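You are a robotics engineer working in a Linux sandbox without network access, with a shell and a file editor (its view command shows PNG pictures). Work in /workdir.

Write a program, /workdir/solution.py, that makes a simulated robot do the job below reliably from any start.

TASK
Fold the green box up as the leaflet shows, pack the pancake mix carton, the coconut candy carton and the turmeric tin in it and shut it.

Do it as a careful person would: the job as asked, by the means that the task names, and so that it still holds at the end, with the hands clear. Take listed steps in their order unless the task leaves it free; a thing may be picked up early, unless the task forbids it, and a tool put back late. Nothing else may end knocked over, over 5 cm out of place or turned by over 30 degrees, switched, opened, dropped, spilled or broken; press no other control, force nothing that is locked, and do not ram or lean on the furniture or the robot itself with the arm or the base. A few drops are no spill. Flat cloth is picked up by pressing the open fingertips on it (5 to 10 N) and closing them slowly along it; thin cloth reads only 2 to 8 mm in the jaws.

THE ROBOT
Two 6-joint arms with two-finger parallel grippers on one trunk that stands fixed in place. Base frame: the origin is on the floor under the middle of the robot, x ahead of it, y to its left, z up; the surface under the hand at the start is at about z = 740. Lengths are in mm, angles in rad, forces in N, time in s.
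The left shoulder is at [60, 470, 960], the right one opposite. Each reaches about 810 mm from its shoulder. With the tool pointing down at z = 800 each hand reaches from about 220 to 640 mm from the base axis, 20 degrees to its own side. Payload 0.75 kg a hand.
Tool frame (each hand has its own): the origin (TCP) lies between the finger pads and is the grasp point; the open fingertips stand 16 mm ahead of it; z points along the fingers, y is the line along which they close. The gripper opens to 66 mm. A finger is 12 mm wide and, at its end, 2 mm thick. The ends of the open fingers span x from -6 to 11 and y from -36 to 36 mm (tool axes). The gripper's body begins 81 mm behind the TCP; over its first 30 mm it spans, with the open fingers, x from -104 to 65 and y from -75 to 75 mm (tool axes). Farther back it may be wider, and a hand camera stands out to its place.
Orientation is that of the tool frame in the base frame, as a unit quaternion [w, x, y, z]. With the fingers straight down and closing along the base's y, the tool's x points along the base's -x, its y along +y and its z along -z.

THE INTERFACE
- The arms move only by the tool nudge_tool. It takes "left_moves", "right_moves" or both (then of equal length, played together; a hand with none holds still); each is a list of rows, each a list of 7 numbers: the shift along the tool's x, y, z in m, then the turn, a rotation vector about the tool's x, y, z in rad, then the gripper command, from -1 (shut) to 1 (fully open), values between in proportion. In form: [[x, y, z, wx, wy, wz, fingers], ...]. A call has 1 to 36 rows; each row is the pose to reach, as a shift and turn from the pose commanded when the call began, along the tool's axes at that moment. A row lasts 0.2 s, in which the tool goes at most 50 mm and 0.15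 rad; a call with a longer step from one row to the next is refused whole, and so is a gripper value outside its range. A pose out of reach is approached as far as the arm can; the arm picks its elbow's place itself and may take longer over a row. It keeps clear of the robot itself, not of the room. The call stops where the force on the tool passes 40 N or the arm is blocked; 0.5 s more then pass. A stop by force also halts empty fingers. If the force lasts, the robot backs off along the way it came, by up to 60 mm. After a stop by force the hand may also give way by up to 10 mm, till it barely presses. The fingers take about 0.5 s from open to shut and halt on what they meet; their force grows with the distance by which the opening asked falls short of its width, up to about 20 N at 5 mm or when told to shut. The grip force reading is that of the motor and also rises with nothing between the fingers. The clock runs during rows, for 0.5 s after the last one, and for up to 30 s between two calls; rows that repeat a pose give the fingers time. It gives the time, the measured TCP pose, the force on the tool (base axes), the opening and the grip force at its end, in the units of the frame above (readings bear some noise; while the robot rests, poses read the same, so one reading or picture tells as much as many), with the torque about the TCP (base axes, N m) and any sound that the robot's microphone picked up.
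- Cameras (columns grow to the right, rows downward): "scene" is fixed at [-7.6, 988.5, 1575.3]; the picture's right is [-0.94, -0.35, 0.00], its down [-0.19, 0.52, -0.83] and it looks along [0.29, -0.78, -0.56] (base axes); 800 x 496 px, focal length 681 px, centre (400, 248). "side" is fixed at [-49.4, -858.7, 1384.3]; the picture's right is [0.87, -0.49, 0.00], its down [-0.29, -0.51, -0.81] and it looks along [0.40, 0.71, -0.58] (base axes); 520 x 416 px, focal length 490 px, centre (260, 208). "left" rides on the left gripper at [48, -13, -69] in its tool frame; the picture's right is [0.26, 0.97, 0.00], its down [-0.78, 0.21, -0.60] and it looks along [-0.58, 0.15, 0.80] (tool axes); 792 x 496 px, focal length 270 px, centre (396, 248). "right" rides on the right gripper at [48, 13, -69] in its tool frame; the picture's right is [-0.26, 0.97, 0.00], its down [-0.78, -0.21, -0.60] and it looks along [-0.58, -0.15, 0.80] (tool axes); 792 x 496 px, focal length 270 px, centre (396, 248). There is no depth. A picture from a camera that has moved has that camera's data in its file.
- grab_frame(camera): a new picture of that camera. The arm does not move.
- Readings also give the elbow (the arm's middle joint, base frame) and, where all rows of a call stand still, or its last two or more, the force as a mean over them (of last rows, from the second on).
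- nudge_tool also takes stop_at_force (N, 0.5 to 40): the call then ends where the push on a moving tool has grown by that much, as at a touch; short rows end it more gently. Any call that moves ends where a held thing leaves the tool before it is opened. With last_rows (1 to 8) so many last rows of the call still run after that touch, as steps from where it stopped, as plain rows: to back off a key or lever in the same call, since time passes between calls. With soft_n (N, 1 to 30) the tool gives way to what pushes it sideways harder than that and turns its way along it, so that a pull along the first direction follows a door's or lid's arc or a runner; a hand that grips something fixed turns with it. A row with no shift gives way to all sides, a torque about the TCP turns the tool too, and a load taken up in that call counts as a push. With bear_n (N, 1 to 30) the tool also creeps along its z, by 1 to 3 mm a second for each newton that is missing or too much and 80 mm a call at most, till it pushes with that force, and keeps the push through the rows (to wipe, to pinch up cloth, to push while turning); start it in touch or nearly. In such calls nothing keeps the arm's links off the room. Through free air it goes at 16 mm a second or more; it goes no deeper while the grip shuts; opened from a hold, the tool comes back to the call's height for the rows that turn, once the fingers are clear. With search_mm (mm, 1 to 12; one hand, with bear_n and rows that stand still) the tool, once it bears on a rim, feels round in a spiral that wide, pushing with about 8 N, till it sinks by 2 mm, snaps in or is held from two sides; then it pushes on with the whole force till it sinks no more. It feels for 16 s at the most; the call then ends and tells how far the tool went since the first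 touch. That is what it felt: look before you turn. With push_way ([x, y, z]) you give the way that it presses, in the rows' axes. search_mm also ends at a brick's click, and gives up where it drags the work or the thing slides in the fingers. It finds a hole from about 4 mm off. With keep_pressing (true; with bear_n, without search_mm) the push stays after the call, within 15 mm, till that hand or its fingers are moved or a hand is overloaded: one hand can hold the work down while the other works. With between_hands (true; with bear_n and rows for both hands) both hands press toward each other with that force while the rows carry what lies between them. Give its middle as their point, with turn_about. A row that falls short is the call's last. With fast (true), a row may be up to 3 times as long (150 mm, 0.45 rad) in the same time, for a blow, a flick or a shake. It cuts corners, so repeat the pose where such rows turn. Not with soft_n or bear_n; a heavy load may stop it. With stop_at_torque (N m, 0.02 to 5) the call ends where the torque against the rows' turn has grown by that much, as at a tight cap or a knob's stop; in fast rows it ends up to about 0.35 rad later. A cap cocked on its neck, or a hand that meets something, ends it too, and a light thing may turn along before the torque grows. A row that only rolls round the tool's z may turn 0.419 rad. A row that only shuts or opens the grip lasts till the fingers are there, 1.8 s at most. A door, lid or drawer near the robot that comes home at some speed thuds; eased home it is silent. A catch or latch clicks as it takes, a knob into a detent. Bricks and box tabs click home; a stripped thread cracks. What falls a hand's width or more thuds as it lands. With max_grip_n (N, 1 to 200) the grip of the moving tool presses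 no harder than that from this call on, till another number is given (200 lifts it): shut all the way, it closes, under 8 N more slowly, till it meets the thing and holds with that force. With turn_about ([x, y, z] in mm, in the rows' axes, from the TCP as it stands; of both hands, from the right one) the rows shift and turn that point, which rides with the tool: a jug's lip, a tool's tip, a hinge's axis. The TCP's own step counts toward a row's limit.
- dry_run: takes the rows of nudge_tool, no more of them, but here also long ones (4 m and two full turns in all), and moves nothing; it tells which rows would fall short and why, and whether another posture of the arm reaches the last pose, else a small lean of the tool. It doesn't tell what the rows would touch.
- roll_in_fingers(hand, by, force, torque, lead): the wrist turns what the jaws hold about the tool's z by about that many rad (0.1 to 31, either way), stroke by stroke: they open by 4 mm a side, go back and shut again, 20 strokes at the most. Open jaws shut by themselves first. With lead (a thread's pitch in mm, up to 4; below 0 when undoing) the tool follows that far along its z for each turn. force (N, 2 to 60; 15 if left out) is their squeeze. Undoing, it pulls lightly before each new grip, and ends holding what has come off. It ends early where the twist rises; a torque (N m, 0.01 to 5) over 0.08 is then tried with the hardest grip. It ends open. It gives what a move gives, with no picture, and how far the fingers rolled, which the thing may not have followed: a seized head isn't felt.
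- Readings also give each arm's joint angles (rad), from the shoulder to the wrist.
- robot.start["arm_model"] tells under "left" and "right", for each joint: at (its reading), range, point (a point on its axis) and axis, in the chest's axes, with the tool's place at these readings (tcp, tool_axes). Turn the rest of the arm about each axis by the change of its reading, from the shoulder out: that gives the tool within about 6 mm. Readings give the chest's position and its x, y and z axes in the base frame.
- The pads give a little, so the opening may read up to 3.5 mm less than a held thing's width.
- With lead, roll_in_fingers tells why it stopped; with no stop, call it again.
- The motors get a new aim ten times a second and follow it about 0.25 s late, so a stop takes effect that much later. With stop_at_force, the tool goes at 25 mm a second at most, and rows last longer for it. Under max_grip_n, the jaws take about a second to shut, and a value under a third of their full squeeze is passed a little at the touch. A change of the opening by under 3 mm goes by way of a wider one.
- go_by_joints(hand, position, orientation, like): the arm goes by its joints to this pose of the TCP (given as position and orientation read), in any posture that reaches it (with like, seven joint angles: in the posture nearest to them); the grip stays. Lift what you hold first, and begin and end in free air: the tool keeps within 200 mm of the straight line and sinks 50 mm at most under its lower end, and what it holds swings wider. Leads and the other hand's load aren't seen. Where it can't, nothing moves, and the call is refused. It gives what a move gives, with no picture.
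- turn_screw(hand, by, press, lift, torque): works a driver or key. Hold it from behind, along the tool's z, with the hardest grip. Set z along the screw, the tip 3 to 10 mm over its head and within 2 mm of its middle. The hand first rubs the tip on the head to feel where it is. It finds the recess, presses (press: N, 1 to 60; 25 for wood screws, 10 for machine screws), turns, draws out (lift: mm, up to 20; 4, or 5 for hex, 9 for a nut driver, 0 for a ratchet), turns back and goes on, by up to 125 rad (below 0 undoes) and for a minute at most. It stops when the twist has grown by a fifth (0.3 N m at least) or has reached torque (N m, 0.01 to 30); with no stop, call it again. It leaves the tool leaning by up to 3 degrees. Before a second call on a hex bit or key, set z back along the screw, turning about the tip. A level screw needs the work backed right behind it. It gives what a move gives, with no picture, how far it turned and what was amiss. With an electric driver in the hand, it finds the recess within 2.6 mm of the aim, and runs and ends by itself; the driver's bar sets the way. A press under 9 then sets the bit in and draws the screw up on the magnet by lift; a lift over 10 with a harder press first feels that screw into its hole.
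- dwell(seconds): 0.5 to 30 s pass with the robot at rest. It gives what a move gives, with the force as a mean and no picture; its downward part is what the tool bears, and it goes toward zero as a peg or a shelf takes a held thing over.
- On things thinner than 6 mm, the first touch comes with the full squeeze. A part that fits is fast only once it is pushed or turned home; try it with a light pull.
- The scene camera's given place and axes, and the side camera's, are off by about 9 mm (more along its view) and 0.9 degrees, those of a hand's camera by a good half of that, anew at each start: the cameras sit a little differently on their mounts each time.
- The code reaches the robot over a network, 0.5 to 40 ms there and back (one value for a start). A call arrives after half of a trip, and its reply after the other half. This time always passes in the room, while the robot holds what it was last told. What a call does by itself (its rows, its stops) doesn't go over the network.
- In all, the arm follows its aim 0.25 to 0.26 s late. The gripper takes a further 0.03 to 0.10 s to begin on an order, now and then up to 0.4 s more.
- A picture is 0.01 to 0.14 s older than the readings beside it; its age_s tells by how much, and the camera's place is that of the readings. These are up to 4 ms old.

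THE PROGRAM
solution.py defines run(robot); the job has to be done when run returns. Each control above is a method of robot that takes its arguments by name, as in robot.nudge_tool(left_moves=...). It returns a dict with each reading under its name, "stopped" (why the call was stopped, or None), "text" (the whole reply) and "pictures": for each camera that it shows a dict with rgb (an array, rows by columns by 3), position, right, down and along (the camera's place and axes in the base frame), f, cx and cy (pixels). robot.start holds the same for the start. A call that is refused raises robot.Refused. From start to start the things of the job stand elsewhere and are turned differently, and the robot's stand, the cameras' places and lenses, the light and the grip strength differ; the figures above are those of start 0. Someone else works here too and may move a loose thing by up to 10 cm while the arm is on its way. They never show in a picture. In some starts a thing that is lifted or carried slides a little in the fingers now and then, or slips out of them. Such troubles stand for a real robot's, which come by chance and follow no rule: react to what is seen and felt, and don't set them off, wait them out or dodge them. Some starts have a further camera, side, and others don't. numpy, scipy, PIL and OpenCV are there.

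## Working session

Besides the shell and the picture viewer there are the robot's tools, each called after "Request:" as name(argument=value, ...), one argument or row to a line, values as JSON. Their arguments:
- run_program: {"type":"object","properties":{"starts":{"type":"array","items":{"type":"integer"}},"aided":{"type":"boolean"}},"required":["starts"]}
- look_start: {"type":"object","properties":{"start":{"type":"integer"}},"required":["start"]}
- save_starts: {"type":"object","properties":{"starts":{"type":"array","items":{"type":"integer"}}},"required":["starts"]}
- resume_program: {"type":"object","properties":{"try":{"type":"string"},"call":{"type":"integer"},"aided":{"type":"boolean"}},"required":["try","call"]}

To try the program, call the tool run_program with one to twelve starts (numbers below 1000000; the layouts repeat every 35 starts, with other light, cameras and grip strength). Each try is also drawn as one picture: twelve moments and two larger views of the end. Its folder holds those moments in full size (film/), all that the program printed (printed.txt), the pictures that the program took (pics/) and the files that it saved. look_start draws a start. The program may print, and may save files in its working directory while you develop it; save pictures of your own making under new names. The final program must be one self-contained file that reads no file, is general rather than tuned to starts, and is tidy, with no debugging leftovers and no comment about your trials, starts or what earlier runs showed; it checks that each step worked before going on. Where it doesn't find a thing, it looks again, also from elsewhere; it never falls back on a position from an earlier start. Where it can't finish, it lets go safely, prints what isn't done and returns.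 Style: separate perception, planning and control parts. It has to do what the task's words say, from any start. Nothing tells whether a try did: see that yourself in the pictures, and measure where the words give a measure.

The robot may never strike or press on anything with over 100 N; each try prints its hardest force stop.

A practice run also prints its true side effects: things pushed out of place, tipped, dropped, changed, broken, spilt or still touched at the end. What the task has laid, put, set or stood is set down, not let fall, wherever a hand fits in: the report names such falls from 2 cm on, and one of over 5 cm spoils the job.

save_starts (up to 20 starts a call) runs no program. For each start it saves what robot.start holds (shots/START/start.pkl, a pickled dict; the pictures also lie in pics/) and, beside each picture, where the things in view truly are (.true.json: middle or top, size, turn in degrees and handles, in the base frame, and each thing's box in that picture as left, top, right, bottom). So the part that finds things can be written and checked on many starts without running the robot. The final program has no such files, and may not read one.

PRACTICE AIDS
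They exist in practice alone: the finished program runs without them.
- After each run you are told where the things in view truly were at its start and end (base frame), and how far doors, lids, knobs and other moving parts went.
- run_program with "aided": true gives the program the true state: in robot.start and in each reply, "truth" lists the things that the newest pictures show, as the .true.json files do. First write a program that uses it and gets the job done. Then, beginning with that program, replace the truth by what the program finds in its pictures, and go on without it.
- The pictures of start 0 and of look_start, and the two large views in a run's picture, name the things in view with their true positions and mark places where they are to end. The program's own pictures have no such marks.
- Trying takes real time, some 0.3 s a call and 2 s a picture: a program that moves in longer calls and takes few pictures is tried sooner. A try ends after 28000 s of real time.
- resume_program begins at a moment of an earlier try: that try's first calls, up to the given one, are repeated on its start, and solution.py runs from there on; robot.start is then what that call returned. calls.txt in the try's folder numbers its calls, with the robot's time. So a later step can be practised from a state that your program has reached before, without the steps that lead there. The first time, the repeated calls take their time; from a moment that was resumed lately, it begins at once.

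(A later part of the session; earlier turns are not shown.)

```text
truly, parts that move: green box right front ear turns from 90 (shut) to 0 (open) degrees: -0 at the start, -52.1 to 153.6 on the way, 89.6 at the end; green box wall top turns from 90 (shut) to 0 (open) degrees: -0 at the start, -0 to 97.1 on the way, 90.1 at the end; green box inner wall turns from 90 (shut) to 0 (open) degrees: -0 at the start, -0.1 to 109.2 on the way, 89 at the end; green box front wall turns from 90 (shut) to 0 (open) degrees: -0 at the start, -0.1 to 90.5 on the way, 89.5 at the end; green box right side turns from 90 (shut) to 0 (open) degrees: 0 at the start, 0 to 154.8 on the way, 89.8 at the end; green box right back ear turns from 90 (shut) to 0 (open) degrees: 0 at the start, -58.6 to 157.3 on the way, 89.5 at the end; green box left front ear turns from 90 (shut) to 0 (open) degrees: -0 at the start, -51.3 to 155 on the way, 89.7 at the end; green box right lid wing turns from 90 (shut) to 0 (open) degrees: 0 at the start, 0 to 167.8 on the way, 98.9 at the end
After folding the far side, in degrees: far side 86, far front ear -14, far back ear -14
After folding the far side, in degrees: far side 92, far front ear -24, far back ear -24
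After folding the near side, in degrees: near side 92, near front ear -24, near back ear -24
After folding the front ears, in degrees: near front ear 88, far front ear 88
After folding the back ears, in degrees: near back ear 88, far back ear 88
After folding the front wall, in degrees: front 90, top 180, inner 90
After creasing the lid, in degrees: far wing 48, near wing 48, flap 79, lid 5
After folding the far wing, in degrees: far wing 107
After folding the near wing, in degrees: near wing 101
After shutting the box, in degrees: back 92, lid 86
The box is folded, packed and shut.

start 118: the program ran to its end; ended at 1255 s after 849 calls; force stops 0; side effects: none; picture: runs/075_start118/film.png
truly, at the start (base frame, mm): green box middle [448.0, 80.0, 741.0], turned 179.0 degrees; pancake mix carton middle [529.0, -398.0, 752.0], turned -151.0 degrees; green box inside top [448.0, 78.0, 743.0], turned 179.0 degrees; coconut candy carton middle [477.0, 421.0, 750.0], turned 116.0 degrees; turmeric tin middle [354.0, 388.0, 751.0], turned 96.0 degrees; green box right front ear middle [332.0, 204.0, 741.0], turned to -0.0 degrees (shut 90.0, open 0.0); green box right back ear middle [329.0, -41.0, 741.0], turned to 0.0 degrees (shut 90.0, open 0.0); green box wall top middle [450.0, 233.0, 741.0], turned to -0.0 degrees (shut 90.0, open 0.0); green box inner wall middle [450.0, 262.0, 741.0], turned to -0.0 degrees (shut 90.0, open 0.0); green box front wall middle [450.0, 203.0, 741.0], turned to -0.0 degrees (shut 90.0, open 0.0); green box right lid wing middle [338.0, -164.0, 741.0], turned to 0.0 degrees (shut 90.0, open 0.0); green box right side middle [330.0, 81.0, 741.0], turned to 0.0 degrees (shut 90.0, open 0.0); green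 box back wall middle [447.0, -43.0, 741.0], turned to -0.0 degrees (shut 90.0, open 0.0); green box lid middle [446.0, -161.0, 741.0], turned to 0.0 degrees (shut 90.0, open 0.0); green box left front ear middle [568.0, 201.0, 741.0], turned to -0.0 degrees (shut 90.0, open 0.0); green box left side middle [566.0, 79.0, 741.0], turned to 0.0 degrees (shut 90.0, open 0.0)
truly, at the end (base frame, mm): green box inside top [388.0, 36.0, 743.0], turned 180.0 degrees; green box wall top middle [388.0, 131.0, 795.0], turned to 87.8 degrees (shut 90.0, open 0.0); green box front wall middle [388.0, 134.0, 768.0], turned to 89.5 degrees (shut 90.0, open 0.0); green box inner wall middle [388.0, 127.0, 769.0], turned to 91.4 degrees (shut 90.0, open 0.0); green box back wall middle [387.0, -60.0, 768.0], turned to 88.6 degrees (shut 90.0, open 0.0); green box lid middle [388.0, 31.0, 791.0], turned to 93.5 degrees (shut 90.0, open 0.0); green box right side middle [296.0, 38.0, 768.0], turned to 89.7 degrees (shut 90.0, open 0.0); green box left lid wing middle [470.0, 33.0, 771.0], turned to 101.8 degrees (shut 90.0, open 0.0); green box left side middle [479.0, 37.0, 768.0], turned to 89.6 degrees (shut 90.0, open 0.0)
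truly, parts that move: green box right front ear turns from 90 (shut) to 0 (open) degrees: -0 at the start, -51.3 to 154.4 on the way, 89.6 at the end; green box right back ear turns from 90 (shut) to 0 (open) degrees: 0 at the start, -56.4 to 156.2 on the way, 89.5 at the end; green box wall top turns from 90 (shut) to 0 (open) degrees: -0 at the start, -0 to 97.5 on the way, 87.8 at the end; green box inner wall turns from 90 (shut) to 0 (open) degrees: -0 at the start, -0 to 109.5 on the way, 91.4 at the end; green box front wall turns from 90 (shut) to 0 (open) degrees: -0 at the start, -0.1 to 90.5 on the way, 89.5 at the end; green box right lid wing turns from 90 (shut) to 0 (open) degrees: 0 at the start, -0.3 to 156.9 on the way, 91.9 at the end; green box right side turns from 90 (shut) to 0 (open) degrees: 0 at the start, -0.1 to 154.1 on the way, 89.7 at the end; green box back wall turns from 90 (shut) to 0 (open) degrees: -0 at the start, -1.9 to 90.5 on the way, 88.6 at the end
After folding the far side, in degrees: far side 91, far front ear -22, far back ear -22
After folding the near side, in degrees: near side 92, near front ear -24, near back ear -24
After folding the front ears, in degrees: near front ear 88, far front ear 88
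After folding the back ears, in degrees: near back ear 88, far back ear 88
After folding the front wall, in degrees: front 89, top 180, inner 90
After creasing the lid, in degrees: far wing 47, near wing 47, flap 69, lid 5
After folding the far wing, in degrees: far wing 112
After folding the near wing, in degrees: near wing 93
Trouble with shutting the box: the right hand cannot reach [ 379. -303.  807.]
After shutting the box, in degrees: back -0, lid 13
After shutting the box, in degrees: back 92, lid 86
The box is folded, packed and shut.

start 121: the program ran to its end; ended at 1265 s after 833 calls; force stops 0; side effects: none; picture: runs/075_start121/film.png
truly, at the start (base frame, mm): green box middle [367.0, 44.0, 741.0], turned 145.0 degrees; pancake mix carton middle [363.0, -446.0, 752.0], turned 31.0 degrees; green box inside top [366.0, 42.0, 743.0], turned 145.0 degrees; coconut candy carton middle [503.0, 320.0, 750.0], turned -37.0 degrees; turmeric tin middle [397.0, 313.0, 751.0], turned 121.0 degrees; green box right front ear middle [341.0, 212.0, 741.0], turned to -0.0 degrees (shut 90.0, open 0.0); green box left back ear middle [394.0, -124.0, 741.0], turned to 0.0 degrees (shut 90.0, open 0.0); green box wall top middle [455.0, 169.0, 741.0], turned to -0.0 degrees (shut 90.0, open 0.0); green box back wall middle [297.0, -58.0, 741.0], turned to -0.0 degrees (shut 90.0, open 0.0); green box inner wall middle [472.0, 193.0, 741.0], turned to -0.0 degrees (shut 90.0, open 0.0); green box front wall middle [438.0, 145.0, 741.0], turned to -0.0 degrees (shut 90.0, open 0.0); green box left lid wing middle [316.0, -219.0, 741.0], turned to 0.0 degrees (shut 90.0, open 0.0); green box lid middle [229.0, -154.0, 741.0], turned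 to 0.0 degrees (shut 90.0, open 0.0); green box right side middle [270.0, 111.0, 741.0], turned to 0.0 degrees (shut 90.0, open 0.0); green box left side middle [464.0, -24.0, 741.0], turned to 0.0 degrees (shut 90.0, open 0.0); green box right back ear middle [200.0, 11.0, 741.0], turned to 0.0 degrees (shut 90.0, open 0.0)
truly, at the end (base frame, mm): green box inside top [386.0, 25.0, 743.0], turned 178.0 degrees; green box wall top middle [389.0, 120.0, 795.0], turned to 89.9 degrees (shut 90.0, open 0.0); green box front wall middle [389.0, 123.0, 768.0], turned to 89.5 degrees (shut 90.0, open 0.0); green box back wall middle [383.0, -70.0, 768.0], turned to 89.1 degrees (shut 90.0, open 0.0); green box lid middle [386.0, 21.0, 791.0], turned to 92.9 degrees (shut 90.0, open 0.0); green box right side middle [295.0, 30.0, 768.0], turned to 89.5 degrees (shut 90.0, open 0.0); green box right lid wing middle [303.0, 26.0, 771.0], turned to 99.8 degrees (shut 90.0, open 0.0); green box left side middle [478.0, 24.0, 768.0], turned to 89.6 degrees (shut 90.0, open 0.0)
truly, parts that move: green box right front ear turns from 90 (shut) to 0 (open) degrees: -0 at the start, -50.2 to 153.5 on the way, 89.6 at the end; green box left back ear turns from 90 (shut) to 0 (open) degrees: 0 at the start, -52.3 to 158 on the way, 90.4 at the end; green box wall top turns from 90 (shut) to 0 (open) degrees: -0 at the start, -0 to 97.9 on the way, 89.9 at the end; green box back wall turns from 90 (shut) to 0 (open) degrees: -0 at the start, -2 to 90.5 on the way, 89.1 at the end; green box inner wall turns from 90 (shut) to 0 (open) degrees: -0 at the start, -0 to 110 on the way, 89.3 at the end; green box front wall turns from 90 (shut) to 0 (open) degrees: -0 at the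 start, -0.1 to 90.5 on the way, 89.5 at the end; green box left lid wing turns from 90 (shut) to 0 (open) degrees: 0 at the start, 0 to 172 on the way, 101.5 at the end; green box lid turns from 90 (shut) to 0 (open) degrees: 0 at the start, -0.3 to 92.9 on the way, 92.9 at the end
After folding the far side, in degrees: far side 81, far front ear -6, far back ear -6
After folding the far side, in degrees: far side 92, far front ear -24, far back ear -24
After folding the near side, in degrees: near side 92, near front ear -24, near back ear -24
After folding the front ears, in degrees: near front ear 88, far front ear 88
After folding the back ears, in degrees: near back ear 88, far back ear 88
After folding the front wall, in degrees: front 89, top 180, inner 90
After creasing the lid, in degrees: far wing 47, near wing 46, flap 62, lid 5
After folding the far wing, in degrees: far wing 101
After folding the near wing, in degrees: near wing 102
After shutting the box, in degrees: back 89, lid 90
The box is folded, packed and shut.

start 123: the program ran to its end; ended at 1164 s after 756 calls; force stops 0; side effects: none; picture: runs/075_start123/film.png
truly, at the start (base frame, mm): green box middle [460.0, 6.0, 741.0], turned -175.0 degrees; pancake mix carton middle [575.0, -448.0, 752.0], turned 104.0 degrees; green box inside top [460.0, 5.0, 743.0], turned -175.0 degrees; coconut candy carton middle [529.0, 341.0, 750.0], turned 51.0 degrees; turmeric tin middle [373.0, 351.0, 751.0], turned -18.0 degrees; green box inner wall middle [445.0, 188.0, 741.0], turned to -0.0 degrees (shut 90.0, open 0.0); green box wall top middle [447.0, 159.0, 741.0], turned to -0.0 degrees (shut 90.0, open 0.0); green box right front ear middle [332.0, 119.0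, 741.0], turned to -0.0 degrees (shut 90.0, open 0.0); green box front wall middle [450.0, 129.0, 741.0], turned to -0.0 degrees (shut 90.0, open 0.0); green box right side middle [342.0, -3.0, 741.0], turned to 0.0 degrees (shut 90.0, open 0.0); green box left front ear middle [568.0, 138.0, 741.0], turned to -0.0 degrees (shut 90.0, open 0.0); green box right back ear middle [353.0, -125.0, 741.0], turned to 0.0 degrees (shut 90.0, open 0.0); green box left side middle [578.0, 16.0, 741.0], turned to 0.0 degrees (shut 90.0, open 0.0); green box back wall middle [470.0, -116.0, 741.0], turned to -0.0 degrees (shut 90.0, open 0.0); green box right lid wing middle [373.0, -246.0, 741.0], turned to 0.0 degrees (shut 90.0, open 0.0); green box lid middle [480.0, -234.0, 741.0], turned to 0.0 degrees (shut 90.0, open 0.0)
truly, at the end (base frame, mm): green box inside top [388.0, 35.0, 743.0], turned 178.0 degrees; green box wall top middle [392.0, 131.0, 795.0], turned to 89.0 degrees (shut 90.0, open 0.0); green box front wall middle [392.0, 134.0, 768.0], turned to 89.5 degrees (shut 90.0, open 0.0); green box back wall middle [384.0, -60.0, 768.0], turned to 87.8 degrees (shut 90.0, open 0.0); green box right side middle [296.0, 41.0, 768.0], turned to 89.8 degrees (shut 90.0, open 0.0); green box lid middle [388.0, 30.0, 791.0], turned to 94.2 degrees (shut 90.0, open 0.0); green box right lid wing middle [303.0, 37.0, 770.0], turned to 96.3 degrees (shut 90.0, open 0.0); green box left lid wing middle [470.0, 29.0, 771.0], turned to 101.5 degrees (shut 90.0, open 0.0); green box left side middle [480.0, 33.0, 768.0], turned to 89.6 degrees (shut 90.0, open 0.0)
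truly, parts that move: green box inner wall turns from 90 (shut) to 0 (open) degrees: -0 at the start, -0 to 109.4 on the way, 90.5 at the end; green box wall top turns from 90 (shut) to 0 (open) degrees: -0 at the start, -0 to 98.2 on the way, 89 at the end; green box right front ear turns from 90 (shut) to 0 (open) degrees: -0 at the start, -50.8 to 153 on the way, 89.6 at the end; green box front wall turns from 90 (shut) to 0 (open) degrees: -0 at the start, -0.1 to 90.5 on the way, 89.5 at the end; green box right side turns from 90 (shut) to 0 (open) degrees: 0 at the start, 0 to 153.5 on the way, 89.8 at the end; green box left front ear turns from 90 (shut) to 0 (open) degrees: -0 at the start, -57.4 to 156.4 on the way, 89.6 at the end; green box right back ear turns from 90 (shut) to 0 (open) degrees: 0 at the start, -54.3 to 156.2 on the way, 89.5 at the end; green box left side turns from 90 (shut) to 0 (open) degrees: 0 at the start, 0 to 154.3 on the way, 89.6 at the end
After folding the far side, in degrees: far side 92, far front ear -23, far back ear -23
After folding the near side, in degrees: near side 92, near front ear -24, near back ear -24
After folding the front ears, in degrees: near front ear 88, far front ear 88
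After folding the back ears, in degrees: near back ear 88, far back ear 88
After folding the front wall, in degrees: front 89, top 180, inner 90
After creasing the lid, in degrees: far wing 46, near wing 48, flap 59, lid 5
After folding the far wing, in degrees: far wing 105
After folding the near wing, in degrees: near wing 97
After shutting the box, in degrees: back 88, lid 91
The box is folded, packed and shut.

start 124: the program ran to its end; ended at 79 s after 65 calls; force stops 0; side effects: none; picture: runs/075_start124/film.png
truly, at the start (base frame, mm): green box middle [388.0, 75.0, 741.0], turned 165.0 degrees; pancake mix carton middle [324.0, -379.0, 752.0], turned 39.0 degrees; green box inside top [388.0, 73.0, 743.0], turned 165.0 degrees; coconut candy carton middle [384.0, 501.0, 750.0], turned -111.0 degrees; turmeric tin middle [533.0, 344.0, 751.0], turned -120.0 degrees; green box right back ear middle [243.0, -14.0, 741.0], turned to 0.0 degrees (shut 90.0, open 0.0); green box back wall middle [357.0, -44.0, 741.0], turned to -0.0 degrees (shut 90.0, open 0.0); green box right side middle [274.0, 105.0, 741.0], turned to 0.0 degrees (shut 90.0, open 0.0); green box right lid wing middle [222.0, -135.0, 741.0], turned to 0.0 degrees (shut 90.0, open 0.0); green box lid middle [327.0, -159.0, 741.0], turned to 0.0 degrees (shut 90.0, open 0.0); green box inner wall middle [434.0, 252.0, 741.0], turned to -0.0 degrees (shut 90.0, open 0.0); green box wall top middle [427.0, 223.0, 741.0], turned to -0.0 degrees (shut 90.0, open 0.0); green box front wall middle [419.0, 194.0, 741.0], turned to -0.0 degrees (shut 90.0, open 0.0); green box left back ear middle [471.0, -73.0, 741.0], turned to 0.0 degrees (shut 90.0, open 0.0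); green box right front ear middle [305.0, 223.0, 741.0], turned to -0.0 degrees (shut 90.0, open 0.0); green box left lid wing middle [431.0, -189.0, 741.0], turned to 0.0 degrees (shut 90.0, open 0.0)
truly, at the end (base frame, mm): green box middle [388.0, 75.0, 741.0], turned 165.0 degrees; pancake mix carton middle [304.0, -469.0, 752.0], turned 38.0 degrees; green box inside top [388.0, 73.0, 743.0], turned 165.0 degrees; coconut candy carton middle [384.0, 501.0, 750.0], turned -111.0 degrees; turmeric tin middle [569.0, 404.0, 751.0], turned -120.0 degrees; green box lid flap middle [299.0, -268.0, 741.0], turned to 0.0 degrees (shut 90.0, open 0.0); green box inner wall middle [434.0, 252.0, 741.0], turned to -0.0 degrees (shut 90.0, open 0.0); green box wall top middle [427.0, 223.0, 741.0], turned to -0.0 degrees (shut 90.0, open 0.0); green box left lid wing middle [431.0, -189.0, 741.0], turned to 0.0 degrees (shut 90.0, open 0.0); green box left front ear middle [533.0, 164.0, 741.0], turned to -0.0 degrees (shut 90.0, open 0.0); green box lid middle [327.0, -159.0, 741.0], turned to 0.0 degrees (shut 90.0, open 0.0); green box front wall middle [419.0, 194.0, 741.0], turned to -0.0 degrees (shut 90.0, open 0.0); green box right lid wing middle [222.0, -135.0, 741.0], turned to 0.0 degrees (shut 90.0, open 0.0); green box right front ear middle [305.0, 223.0, 741.0], turned to -0.0 degrees (shut 90.0, open 0.0); green box back wall middle [357.0, -44.0, 741.0], turned to -0.0 degrees (shut 90.0, open 0.0); green box left back ear middle [471.0, -73.0, 741.0], turned to 0.0 degrees (shut 90.0, open 0.0)
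truly, parts that move: green box right back ear turns from 90 (shut) to 0 (open) degrees: 0 at the start, 0 to 0 on the way, 0 at the end; green box back wall turns from 90 (shut) to 0 (open) degrees: -0 at the start, -0 to -0 on the way, -0 at the end; green box right side turns from 90 (shut) to 0 (open) degrees: 0 at the start, 0 to 0 on the way, 0 at the end; green box right lid wing turns from 90 (shut) to 0 (open) degrees: 0 at the start, 0 to 0 on the way, 0 at the end; green box lid turns from 90 (shut) to 0 (open) degrees: 0 at the start, 0 to 0 on the way, 0 at the end; green box inner wall turns from 90 (shut) to 0 (open) degrees: -0 at the start, -0 to -0 on the way, -0 at the end; green box wall top turns from 90 (shut) to 0 (open) degrees: -0 at the start, -0 to -0 on the way, -0 at the end; green box front wall turns from 90 (shut) to 0 (open) degrees: -0 at the start, -0 to -0 on the way, -0 at the end
Stopped, since no arm posture was found for reaching the pancake mix carton. Not done: folding the tray, creasing the lid, packing the goods, shutting the box.

start 128: the program ran to its end; ended at 1189 s after 764 calls; force stops 0; side effects: none; picture: runs/075_start128/film.png
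truly, at the start (base frame, mm): green box middle [400.0, 113.0, 741.0], turned -173.0 degrees; pancake mix carton middle [395.0, -404.0, 752.0], turned 49.0 degrees; green box inside top [400.0, 112.0, 743.0], turned -173.0 degrees; coconut candy carton middle [624.0, 329.0, 750.0], turned 44.0 degrees; turmeric tin middle [388.0, 503.0, 751.0], turned -123.0 degrees; green box wall top middle [383.0, 266.0, 741.0], turned to -0.0 degrees (shut 90.0, open 0.0); green box inner wall middle [380.0, 295.0, 741.0], turned to -0.0 degrees (shut 90.0, open 0.0); green box front wall middle [386.0, 236.0, 741.0], turned to -0.0 degrees (shut 90.0, open 0.0); green box left front ear middle [504.0, 249.0, 741.0], turned to -0.0 degrees (shut 90.0, open 0.0); green box right back ear middle [297.0, -22.0, 741.0], turned to 0.0 degrees (shut 90.0, open 0.0); green box right lid wing middle [321.0, -142.0, 741.0], turned to 0.0 degrees (shut 90.0, open 0.0); green box right front ear middle [269.0, 222.0, 741.0], turned to -0.0 degrees (shut 90.0, open 0.0); green box back wall middle [414.0, -9.0, 741.0], turned to -0.0 degrees (shut 90.0, open 0.0); green box left side middle [518.0, 127.0, 741.0], turned to 0.0 degrees (shut 90.0, open 0.0); green box right side middle [283.0, 100.0, 741.0], turned to 0.0 degrees (shut 90.0, open 0.0); green box lid middle [428.0, -126.0, 741.0], turned to 0.0 degrees (shut 90.0, open 0.0)
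truly, at the end (base frame, mm): green box middle [389.0, 30.0, 741.0], turned 178.0 degrees; green box inside top [389.0, 29.0, 743.0], turned 178.0 degrees; green box wall top middle [392.0, 124.0, 795.0], turned to 87.5 degrees (shut 90.0, open 0.0); green box front wall middle [392.0, 127.0, 768.0], turned to 89.5 degrees (shut 90.0, open 0.0); green box inner wall middle [392.0, 120.0, 769.0], turned to 91.7 degrees (shut 90.0, open 0.0); green box back wall middle [386.0, -66.0, 768.0], turned to 89.2 degrees (shut 90.0, open 0.0); green box lid middle [389.0, 25.0, 791.0], turned to 92.9 degrees (shut 90.0, open 0.0); green box right side middle [298.0, 34.0, 768.0], turned to 89.8 degrees (shut 90.0, open 0.0); green box right lid wing middle [305.0, 30.0, 770.0], turned to 98.9 degrees (shut 90.0, open 0.0); green box left lid wing middle [472.0, 25.0, 771.0], turned to 101.7 degrees (shut 90.0, open 0.0); green box left side middle [481.0, 27.0, 768.0], turned to 89.5 degrees (shut 90.0, open 0.0)
truly, parts that move: green box wall top turns from 90 (shut) to 0 (open) degrees: -0 at the start, -0 to 97.9 on the way, 87.5 at the end; green box inner wall turns from 90 (shut) to 0 (open) degrees: -0 at the start, -0 to 109.3 on the way, 91.7 at the end; green box front wall turns from 90 (shut) to 0 (open) degrees: -0 at the start, -0.1 to 90.5 on the way, 89.5 at the end; green box left front ear turns from 90 (shut) to 0 (open) degrees: -0 at the start, -24.6 to 156.7 on the way, 89.6 at the end; green box right back ear turns from 90 (shut) to 0 (open) degrees: 0 at the start, -59.1 to 155.3 on the way, 89.6 at the end; green box right lid wing turns from 90 (shut) to 0 (open) degrees: 0 at the start, -0.4 to 167.9 on the way, 98.9 at the end; green box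 right front ear turns from 90 (shut) to 0 (open) degrees: -0 at the start, -52.2 to 153.1 on the way, 89.6 at the end; green box back wall turns from 90 (shut) to 0 (open) degrees: -0 at the start, -2.3 to 90.5 on the way, 89.2 at the end
After folding the far side, in degrees: far side 90, far front ear -20, far back ear -20
After folding the near side, in degrees: near side 92, near front ear -24, near back ear -24
After folding the front ears, in degrees: near front ear 88, far front ear 88
After folding the back ears, in degrees: near back ear 88, far back ear 88
After folding the front wall, in degrees: front 89, top 180, inner 90
After creasing the lid, in degrees: far wing 48, near wing 47, flap 79, lid 5
After folding the far wing, in degrees: far wing 106
After folding the near wing, in degrees: near wing 94
After shutting the box, in degrees: back 87, lid 90
The box is folded, packed and shut.

start 131: the program ran to its end; ended at 1213 s after 793 calls; force stops 0; side effects: none; picture: runs/075_start131/film.png
truly, at the start (base frame, mm): green box middle [375.0, -38.0, 741.0], turned 157.0 degrees; pancake mix carton middle [575.0, -489.0, 752.0], turned 139.0 degrees; green box inside top [374.0, -39.0, 743.0], turned 157.0 degrees; coconut candy carton middle [315.0, 382.0, 750.0], turned 10.0 degrees; turmeric tin middle [351.0, 276.0, 751.0], turned -14.0 degrees; green box right front ear middle [313.0, 121.0, 741.0], turned to -0.0 degrees (shut 90.0, open 0.0); green box back wall middle [327.0, -152.0, 741.0], turned to -0.0 degrees (shut 90.0, open 0.0); green box front wall middle [422.0, 76.0, 741.0], turned to -0.0 degrees (shut 90.0, open 0.0); green box wall top middle [434.0, 103.0, 741.0], turned to -0.0 degrees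 (shut 90.0, open 0.0); green box inner wall middle [445.0, 131.0, 741.0], turned to -0.0 degrees (shut 90.0, open 0.0); green box right side middle [266.0, 8.0, 741.0], turned to 0.0 degrees (shut 90.0, open 0.0); green box right back ear middle [219.0, -105.0, 741.0], turned to 0.0 degrees (shut 90.0, open 0.0); green box left back ear middle [437.0, -196.0, 741.0], turned to 0.0 degrees (shut 90.0, open 0.0); green box lid middle [282.0, -260.0, 741.0], turned to 0.0 degrees (shut 90.0, open 0.0); green box left side middle [484.0, -83.0, 741.0], turned to 0.0 degrees (shut 90.0, open 0.0); green box right lid wing middle [181.0, -222.0, 741.0], turned to 0.0 degrees (shut 90.0, open 0.0)
truly, at the end (base frame, mm): green box inside top [379.0, 37.0, 743.0], turned 177.0 degrees; green box wall top middle [385.0, 132.0, 795.0], turned to 88.2 degrees (shut 90.0, open 0.0); green box front wall middle [385.0, 135.0, 768.0], turned to 89.5 degrees (shut 90.0, open 0.0); green box inner wall middle [384.0, 128.0, 769.0], turned to 91.1 degrees (shut 90.0, open 0.0); green box back wall middle [373.0, -59.0, 768.0], turned to 87.8 degrees (shut 90.0, open 0.0); green box lid middle [379.0, 31.0, 791.0], turned to 94.3 degrees (shut 90.0, open 0.0); green box right side middle [288.0, 44.0, 768.0], turned to 89.6 degrees (shut 90.0, open 0.0); green box right lid wing middle [294.0, 39.0, 770.0], turned to 95.5 degrees (shut 90.0, open 0.0); green box left lid wing middle [462.0, 29.0, 771.0], turned to 101.1 degrees (shut 90.0, open 0.0); green box left side middle [471.0, 33.0, 768.0], turned to 89.6 degrees (shut 90.0, open 0.0)
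truly, parts that move: green box right front ear turns from 90 (shut) to 0 (open) degrees: -0 at the start, -49.5 to 153.9 on the way, 89.6 at the end; green box back wall turns from 90 (shut) to 0 (open) degrees: -0 at the start, -2.1 to 90.5 on the way, 87.8 at the end; green box front wall turns from 90 (shut) to 0 (open) degrees: -0 at the start, -0.1 to 90.6 on the way, 89.5 at the end; green box wall top turns from 90 (shut) to 0 (open) degrees: -0 at the start, -0 to 97.3 on the way, 88.2 at the end; green box inner wall turns from 90 (shut) to 0 (open) degrees: -0 at the start, -0 to 105.1 on the way, 91.1 at the end; green box right side turns from 90 (shut) to 0 (open) degrees: 0 at the start, 0 to 153.5 on the way, 89.6 at the end; green box right back ear turns from 90 (shut) to 0 (open) degrees: 0 at the start, -54.3 to 155.4 on the way, 89.5 at the end; green box left back ear turns from 90 (shut) to 0 (open) degrees: 0 at the start, -49.8 to 155.1 on the way, 89.5 at the end
After folding the far side, in degrees: far side 92, far front ear -23, far back ear -23
After folding the near side, in degrees: near side 92, near front ear -24, near back ear -24
After folding the front ears, in degrees: near front ear 88, far front ear 88
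After folding the back ears, in degrees: near back ear 88, far back ear 88
After folding the front wall, in degrees: front 89, top 180, inner 90
After creasing the lid, in degrees: far wing 47, near wing 50, flap 83, lid 4
After folding the far wing, in degrees: far wing 104
After folding the near wing, in degrees: near wing 96
Trouble with shutting the box: the fingers missed the flap
After shutting the box, in degrees: back -1, lid 5
After shutting the box, in degrees: back 90, lid 88
The box is folded, packed and shut.
```

```bash
cd /workdir; ls runs/075_start112/ runs/075_start112/film; ls runs/075_start112/pics | tail -50 | grep png | tr '\n' ' '; echo; ls runs/075_start117/pics | tail -50 | grep png | tr '\n' ' '; sed -n '/^class Good/,/^GOODS/p;/^GOODS/,/^}/p' src/a_model.py | head -60; sed -n '/^def plan_fetch/,/^def /p;/^def plan_carry/,/^def /p;/^def free_spot/,/^def /p;/^def in_the_way/,/^def /p;/^def in_the_box/,/^def /p' src/c_planning.py
```

```text
runs/075_start112/:
calls.txt
film
film.png
pics
printed.txt
solution.py

runs/075_start112/film:
00_0s.png
01_99s.png
02_208s.png
03_418s.png
04_536s.png
05_661s.png
06_812s.png
07_863s.png
08_915s.png
09_951s.png
10_1072s.png
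11_1167s.png
729_left.png 730_left.png 731_right.png 732_scene.png 733_side.png 736_left.png 760_left.png 761_left.png 762_right.png 763_scene.png 764_side.png 770_right.png 771_scene.png 772_side.png 779_right.png 780_scene.png 781_side.png 805_left.png 806_right.png 807_scene.png 808_side.png 825_left.png 826_right.png 827_scene.png 828_side.png 
747_right.png 748_scene.png 749_side.png 752_left.png 753_right.png 754_scene.png 755_side.png 762_left.png 763_right.png 764_scene.png 765_side.png 771_right.png 772_scene.png 773_side.png 781_right.png 782_scene.png 783_side.png 808_left.png 809_right.png 810_scene.png 811_side.png 828_left.png 829_right.png 830_scene.png 831_side.png class Good:
    """A thing to pack: its size, its colour, and its place in the box, where its length lies along y."""

    def __init__(self, size, kind, berth, round_=False):
        self.size, self.kind, self.round = np.array(size, float), kind, round_
        self.plain = 0.38 if round_ else 0.52
        self.berth = pose((*berth, CARD), turn(Z * np.pi / 2))
        if round_:
            around = np.linspace(0, 2 * np.pi, 24, endpoint=False)
            outline = np.c_[np.cos(around), np.sin(around)]
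        else:
            outline = np.array([(1, 1), (-1, 1), (-1, -1), (1, -1)])
        self.foot = np.c_[outline * self.size[:2] / 2, np.zeros(len(outline))]


GOODS = {"pancake mix carton": Good((130, 55, 24), "white", (35, 0)),
GOODS = {"pancake mix carton": Good((130, 55, 24), "white", (35, 0)),
         "coconut candy carton": Good((100, 45, 20), "pink", (-39, -25)),
         "turmeric tin": Good((54, 54, 22), "orange", (-35, 59), True)}
def plan_carry(arms, name, place, berth, obstacles, walls):
    """The hand that carries a good to a berth, its hold on it, and how the good then lies; or None."""
    good, plans = GOODS[name], []
    for hand in HANDS:
        options = []
        for spin, lean, half in product(range(0, 360, 15 if good.round else 180), (0, 12, -12, 24, -24, 35, -35), (0, 180)):
            hold = grasp_in_good(name, spin, lean)
            end = berth @ pose(rotation=turn(Z * rad(half - spin)))
            ways = [Way(pose(Z * up) @ place @ hold, OPEN) for up in (0, 60)]
            ends = [Way(pose(Z * up) @ end @ hold, good.size[1] + 6) for up in (65, 0)]
            between = [Way(blend(ways[1].T, ends[0].T, share), good.size[1]) for share in (0.33, 0.67)]
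            cost = (lean / 20) ** 2 + apart(ways[1].T, ends[0].T)[1] / 3
            options.append((cost, ways + between + ends, (hand, hold, end)))
        plans += [(cost, *option) for cost, option, _ in rank(arms[hand], options, [(obstacles, 8, 0), (walls, 0, 0)])]
    return best_of(plans, "carrying the " + name) if plans else None


def plan_fetch(arms, name, place, obstacles):
def plan_fetch(arms, name, place, obstacles):
    """The hand that slides a good some way toward the robot by its top, its way point there, and the shift."""
    plans, top = [], apply(place, (0, 0, GOODS[name].size[2]))
    for hand, heading in product(HANDS, (0, 30, -30)):
        shift = 65 * turn(Z * rad(heading)) @ unit((arms[hand].shoulder - top) * (1, 1, 0))
        if gap(np.vstack([good_balls(name, pose(share * shift) @ place) for share in (0.5, 1)]), obstacles) > 15:
            options = pin_options(arms[hand], [(abs(heading) / 20, top)], shift)
            plans += [(cost, hand, way, shift) for cost, way, _ in rank(arms[hand], options, [(obstacles, 10, 0)])]
    return best_of(plans, "reaching the " + name)


def carrying_height(start, end, balls):
def in_the_box(name, place, box):
    return np.abs(apply(inverse(box.place) @ place, GOODS[name].foot)[:, :2]).max() < HALF_WIDTH + 11


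def in_the_way(name, place, box, target):
def in_the_way(name, place, box, target):
    """Whether a good lies where the blank slides on its way to the target, or where the hands work around it."""
    balls = good_balls(name, place)
    x, y = np.abs(apply(inverse(target), balls[:, :3])[:, 0]), apply(inverse(target), balls[:, :3])[:, 1]
    crowding = (x < 195) & (y > -270) & (y < 405) | (x < 100) & (y > -385) & (y < 0)
    slid = [card_balls(Box(blend(box.place, target, share)), PANELS) for share in np.linspace(0.25, 1, 4)]
    return crowding.any() or gap(balls, np.vstack(slid)) < 3


def free_spot(name, place, box, target, table, table_edge, obstacles):
def free_spot(name, place, box, target, table, table_edge, obstacles):
    """The nearest place out of the way where a good finds room on the table."""
    side, half = np.sign(place[1, 3]), GOODS[name].size[:2] / 2 + 18
    spots = [on_table(x, side * y, 0) for x in range(260, 601, 20) for y in range(400, 581, 20) if x > table_edge + half[0]]
    blank = card_balls(box, PANELS)
    for spot in sorted(spots, key=lambda spot: apart(spot, place)[0]):
        under = table[np.all(np.abs(GRID - spot[:2, 3]) < half, axis=2)]
        balls = good_balls(name, spot)
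        if under.mean() > 0.97 and gap(balls, obstacles) > 40 and gap(balls, blank) > 12 \
                and not in_the_way(name, spot, box, target):
            return spot
    raise Failed(f"there is no room to set the {name} aside")


def plan_drag(arms, box, place, table_edge, obstacles):
```

View /workdir/runs/075_start112/film.png

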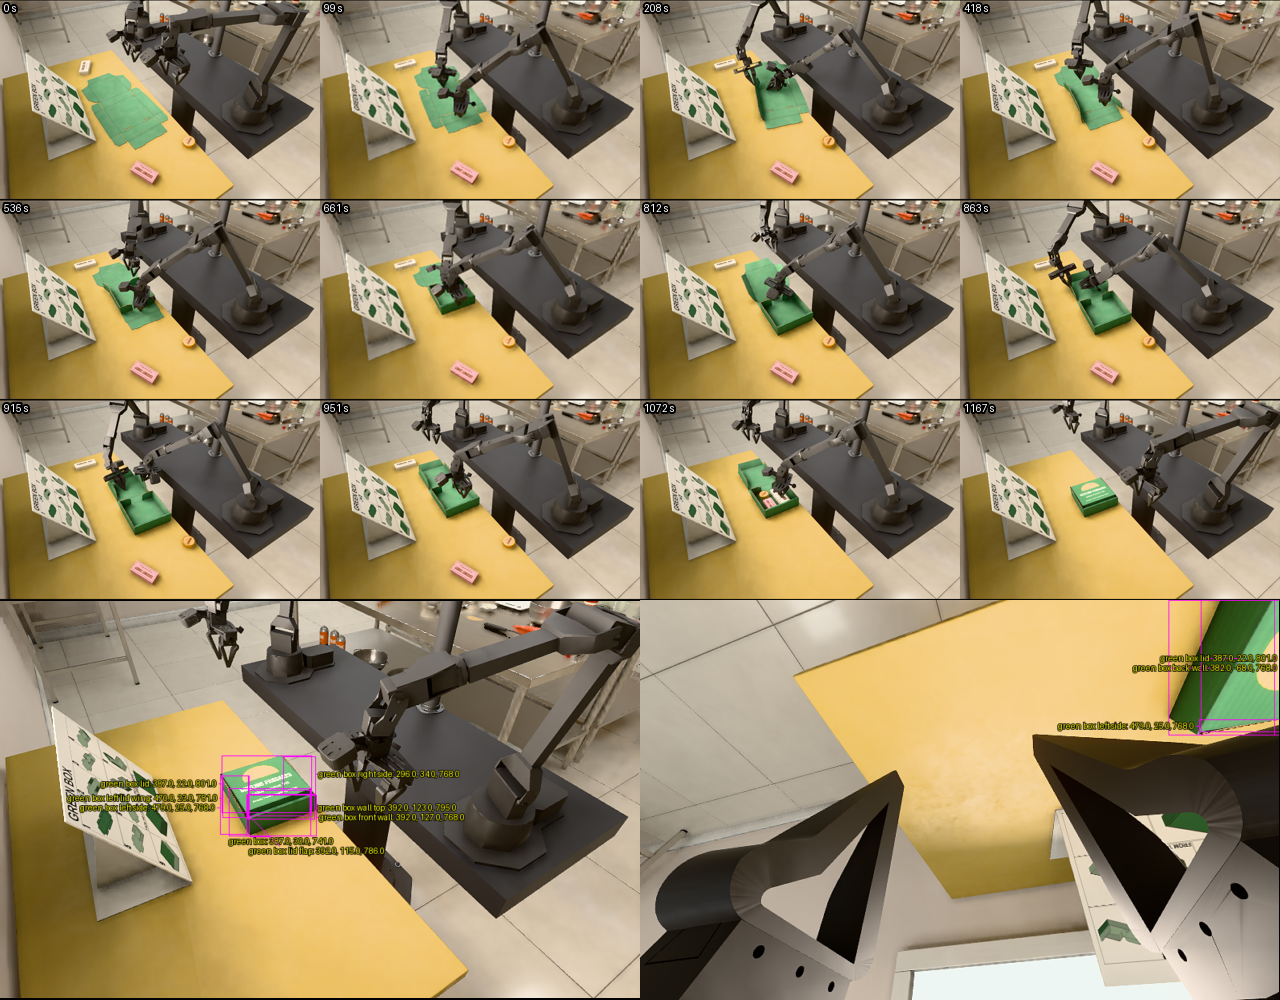

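View /workdir/runs/075_start124/film.png

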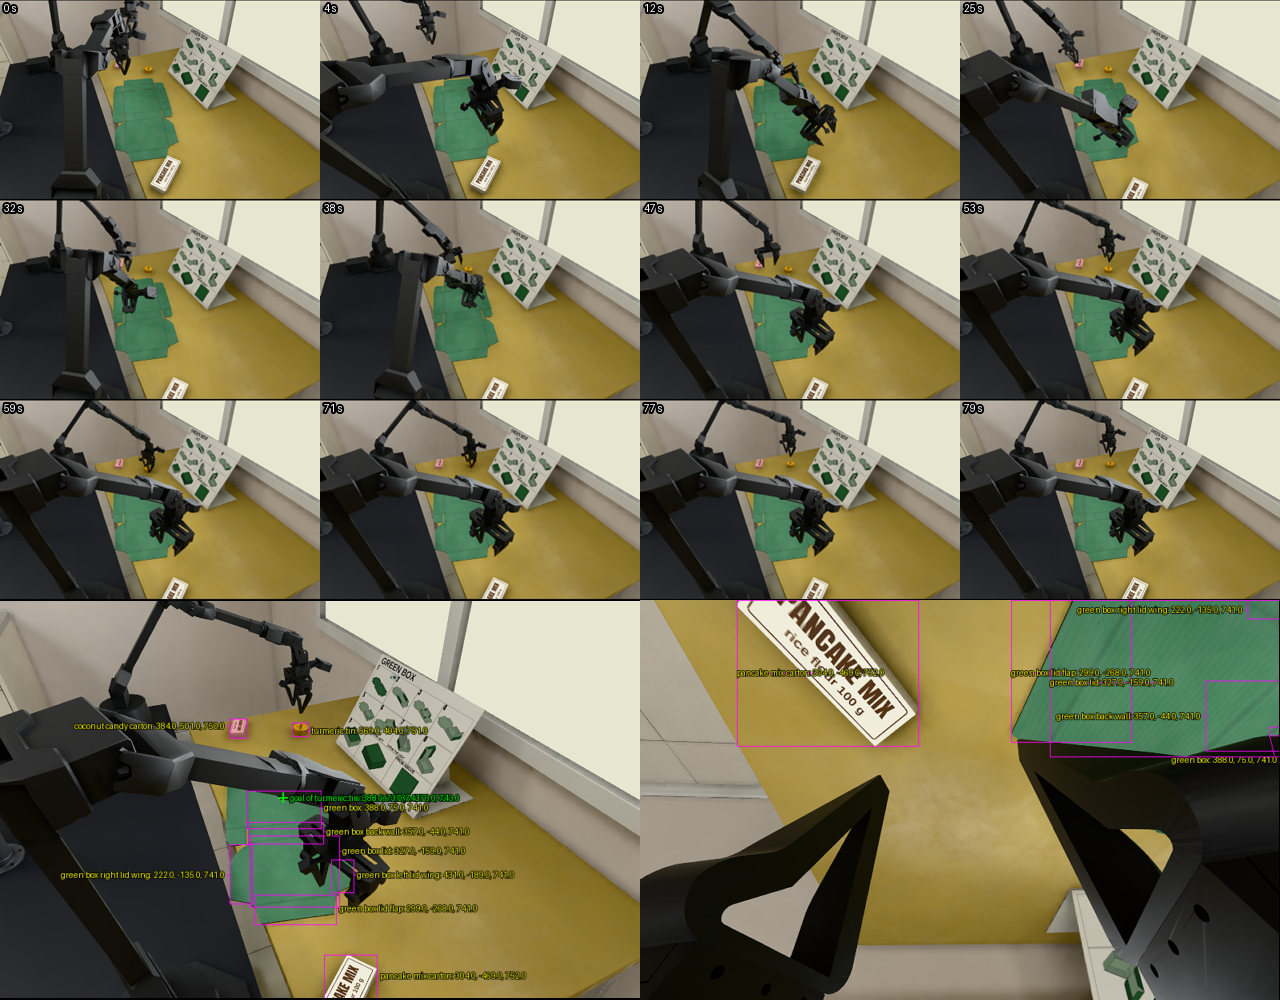

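```bash
cd /workdir; python3 - <<'E'
from PIL import Image, ImageDraw
def sheet(items,out,cols=3,w=660):
    ims=[]
    for f,crop in items:
        im=Image.open(f).convert('RGB')
        if crop: im=im.crop(crop)
        im=im.resize((w,int(w*im.height/im.width)),Image.LANCZOS); ImageDraw.Draw(im).text((4,4),f[9:],fill='red'); ims.append(im)
    h=max(i.height for i in ims); S=Image.new('RGB',(cols*w,h*((len(ims)+cols-1)//cols)))
    for k,i in enumerate(ims): S.paste(i,(k%cols*w,k//cols*h))
    S.save(out)
a='runs/075_start112/pics/'; b='runs/075_start117/pics/'
sheet([(a+'761_left.png',None),(a+'771_scene.png',(220,130,460,320)),(a+'780_scene.png',(220,130,460,320)),(a+'805_left.png',None),(a+'807_scene.png',(220,130,460,320)),(a+'808_side.png',None)],'tmp/s112.png')
sheet([(b+'762_left.png',None),(b+'772_scene.png',None),(b+'782_scene.png',None),(b+'808_left.png',None),(b+'810_scene.png',None),(b+'811_side.png',None)],'tmp/s117.png')
E
sed -n '/^def righting_ways/,$p' src/c_planning.py; tail -75 runs/075_start112/calls.txt | cut -c1-200 | head -5
```

```text
def righting_ways(stance):
    """The same fingers go down behind the lid and push the back wall upright: only then do the wings pass over the ears."""
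    return [stance.way(stance.INNER, out, up, -45, 0.0, (-push, 0)) for out, up, push in (
        (38, 85, 1), (54, 48, 0), (52, 28, 0), (36, 31, 3), (18, 36, 5), (1, 41, 6))]


def lowering_ways(stance):
    """From the wall, one fingertip slides up the lid and brings it well down, till the other bears on it over the wall."""
    ways = [stance.way(stance.INNER, out, up, tilt, width, push) for out, up, tilt, width, push in (
        (7, 47, -45, 0.0, (-2, 1)), (6, 62, -45, 0.0, (-2, 2)), (-5, 80, -45, 10.0, (-2, 1)), (-23, 94, -45, 34.0, (-2, 0)),
        (-42, 98, -35, 54.0, (-2, -1)))]
    return ways + [spanning(stance, lid_point(LID_HELD, 66), lid_point(LID_HELD, 12), push) for push in ((-2, -3), (-1, -7))]


def tucking_ways(stance, first, rest=50):
    """One fingertip holds the lid down while the other folds the flap in and leads it behind the front wall."""
    return [spanning(stance, flap_point(a, flap, radius), lid_point(a, 160), (push, 0)) for a, flap, radius, push in (
        (np.clip(first - 2, 145, 152), min(rest + 5, 50), 30, 0), (154, 55, 32, 0), (158, 62, 33, 0), (159, 85, 33, 3), (159, 107, 33, 7),
        (166, 107, 32, 7), (171, 105, 22, 7))]


def pressing_ways(stance):
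    return [stance.way(stance.OUTER, *lid_point(a, 165), 8, OPEN, (0, -push)) for a, push in ((171, 0), (175, 3), (180, 8), (180, 12))]


def plan_lid(arms, box, obstacles):
    """The right hand's stances for lifting and for pushing the lid, and the left hand's hold on the box meanwhile."""
    flap, stances, swept = np.degrees(box.angles["flap"]), [], []
    for path in (lambda s: lifting_ways(s, flap, (0, 40, LID_LIFTED)),
                 lambda s: pushing_ways(s, 25)[::3] + righting_ways(s)[2::3] + lowering_ways(s)[-1:]):
        options = [(abs(lean) / 20, path(stance), stance) for lean, flip in product(range(-30, 31, 10), (1, -1))
                   for stance in [Stance(box, "back", 0, lean, flip)]]
        stance, balls = best_of(rank(arms["right"], options, [(obstacles, 15, 0)]), "raising the lid")
        stances.append(stance)
    lid = card_balls(box.folded({"back": rad(55), "lid": rad(55)}), family("lid"))
    avoid = [(lid, 20, 0), (standing_balls(box, family("back")), 5, 0), (obstacles, 15, 0)]
    return *stances, plan_carton_pin(arms, box, avoid)


def plan_carton_pin(arms, box, avoid):
    """How the left hand holds the packed box down by the carton in it."""
    carton = GOODS["pancake mix carton"]
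    spots = [((x / 50) ** 2, apply(box.place @ carton.berth, (x, 0, carton.size[2]))) for x in (-45, -25, 0)]
    return best_of(rank(arms["left"], pin_options(arms["left"], spots), avoid), "holding the box")[0]


def plan_tuck(arms, box, obstacles):
    """The left hand's stance at the front wall, to back it and to tuck the flap in."""
    options = [(abs(lean) / 15, [backstop_way(stance)] + tucking_ways(stance, 0), stance) for lean, flip in product(range(-30, 31, 10), (1, -1))
               for stance in [Stance(box, "back", 0, lean, flip)]]
    return best_of(rank(arms["left"], options, [(obstacles, 15, 0)]), "tucking the flap in")[0]
720 1052.8 s nudge_tool
721 1053.6 s nudge_tool
722 1055.0 s nudge_tool
723 1056.1 s nudge_tool
724 1058.4 s nudge_tool
```

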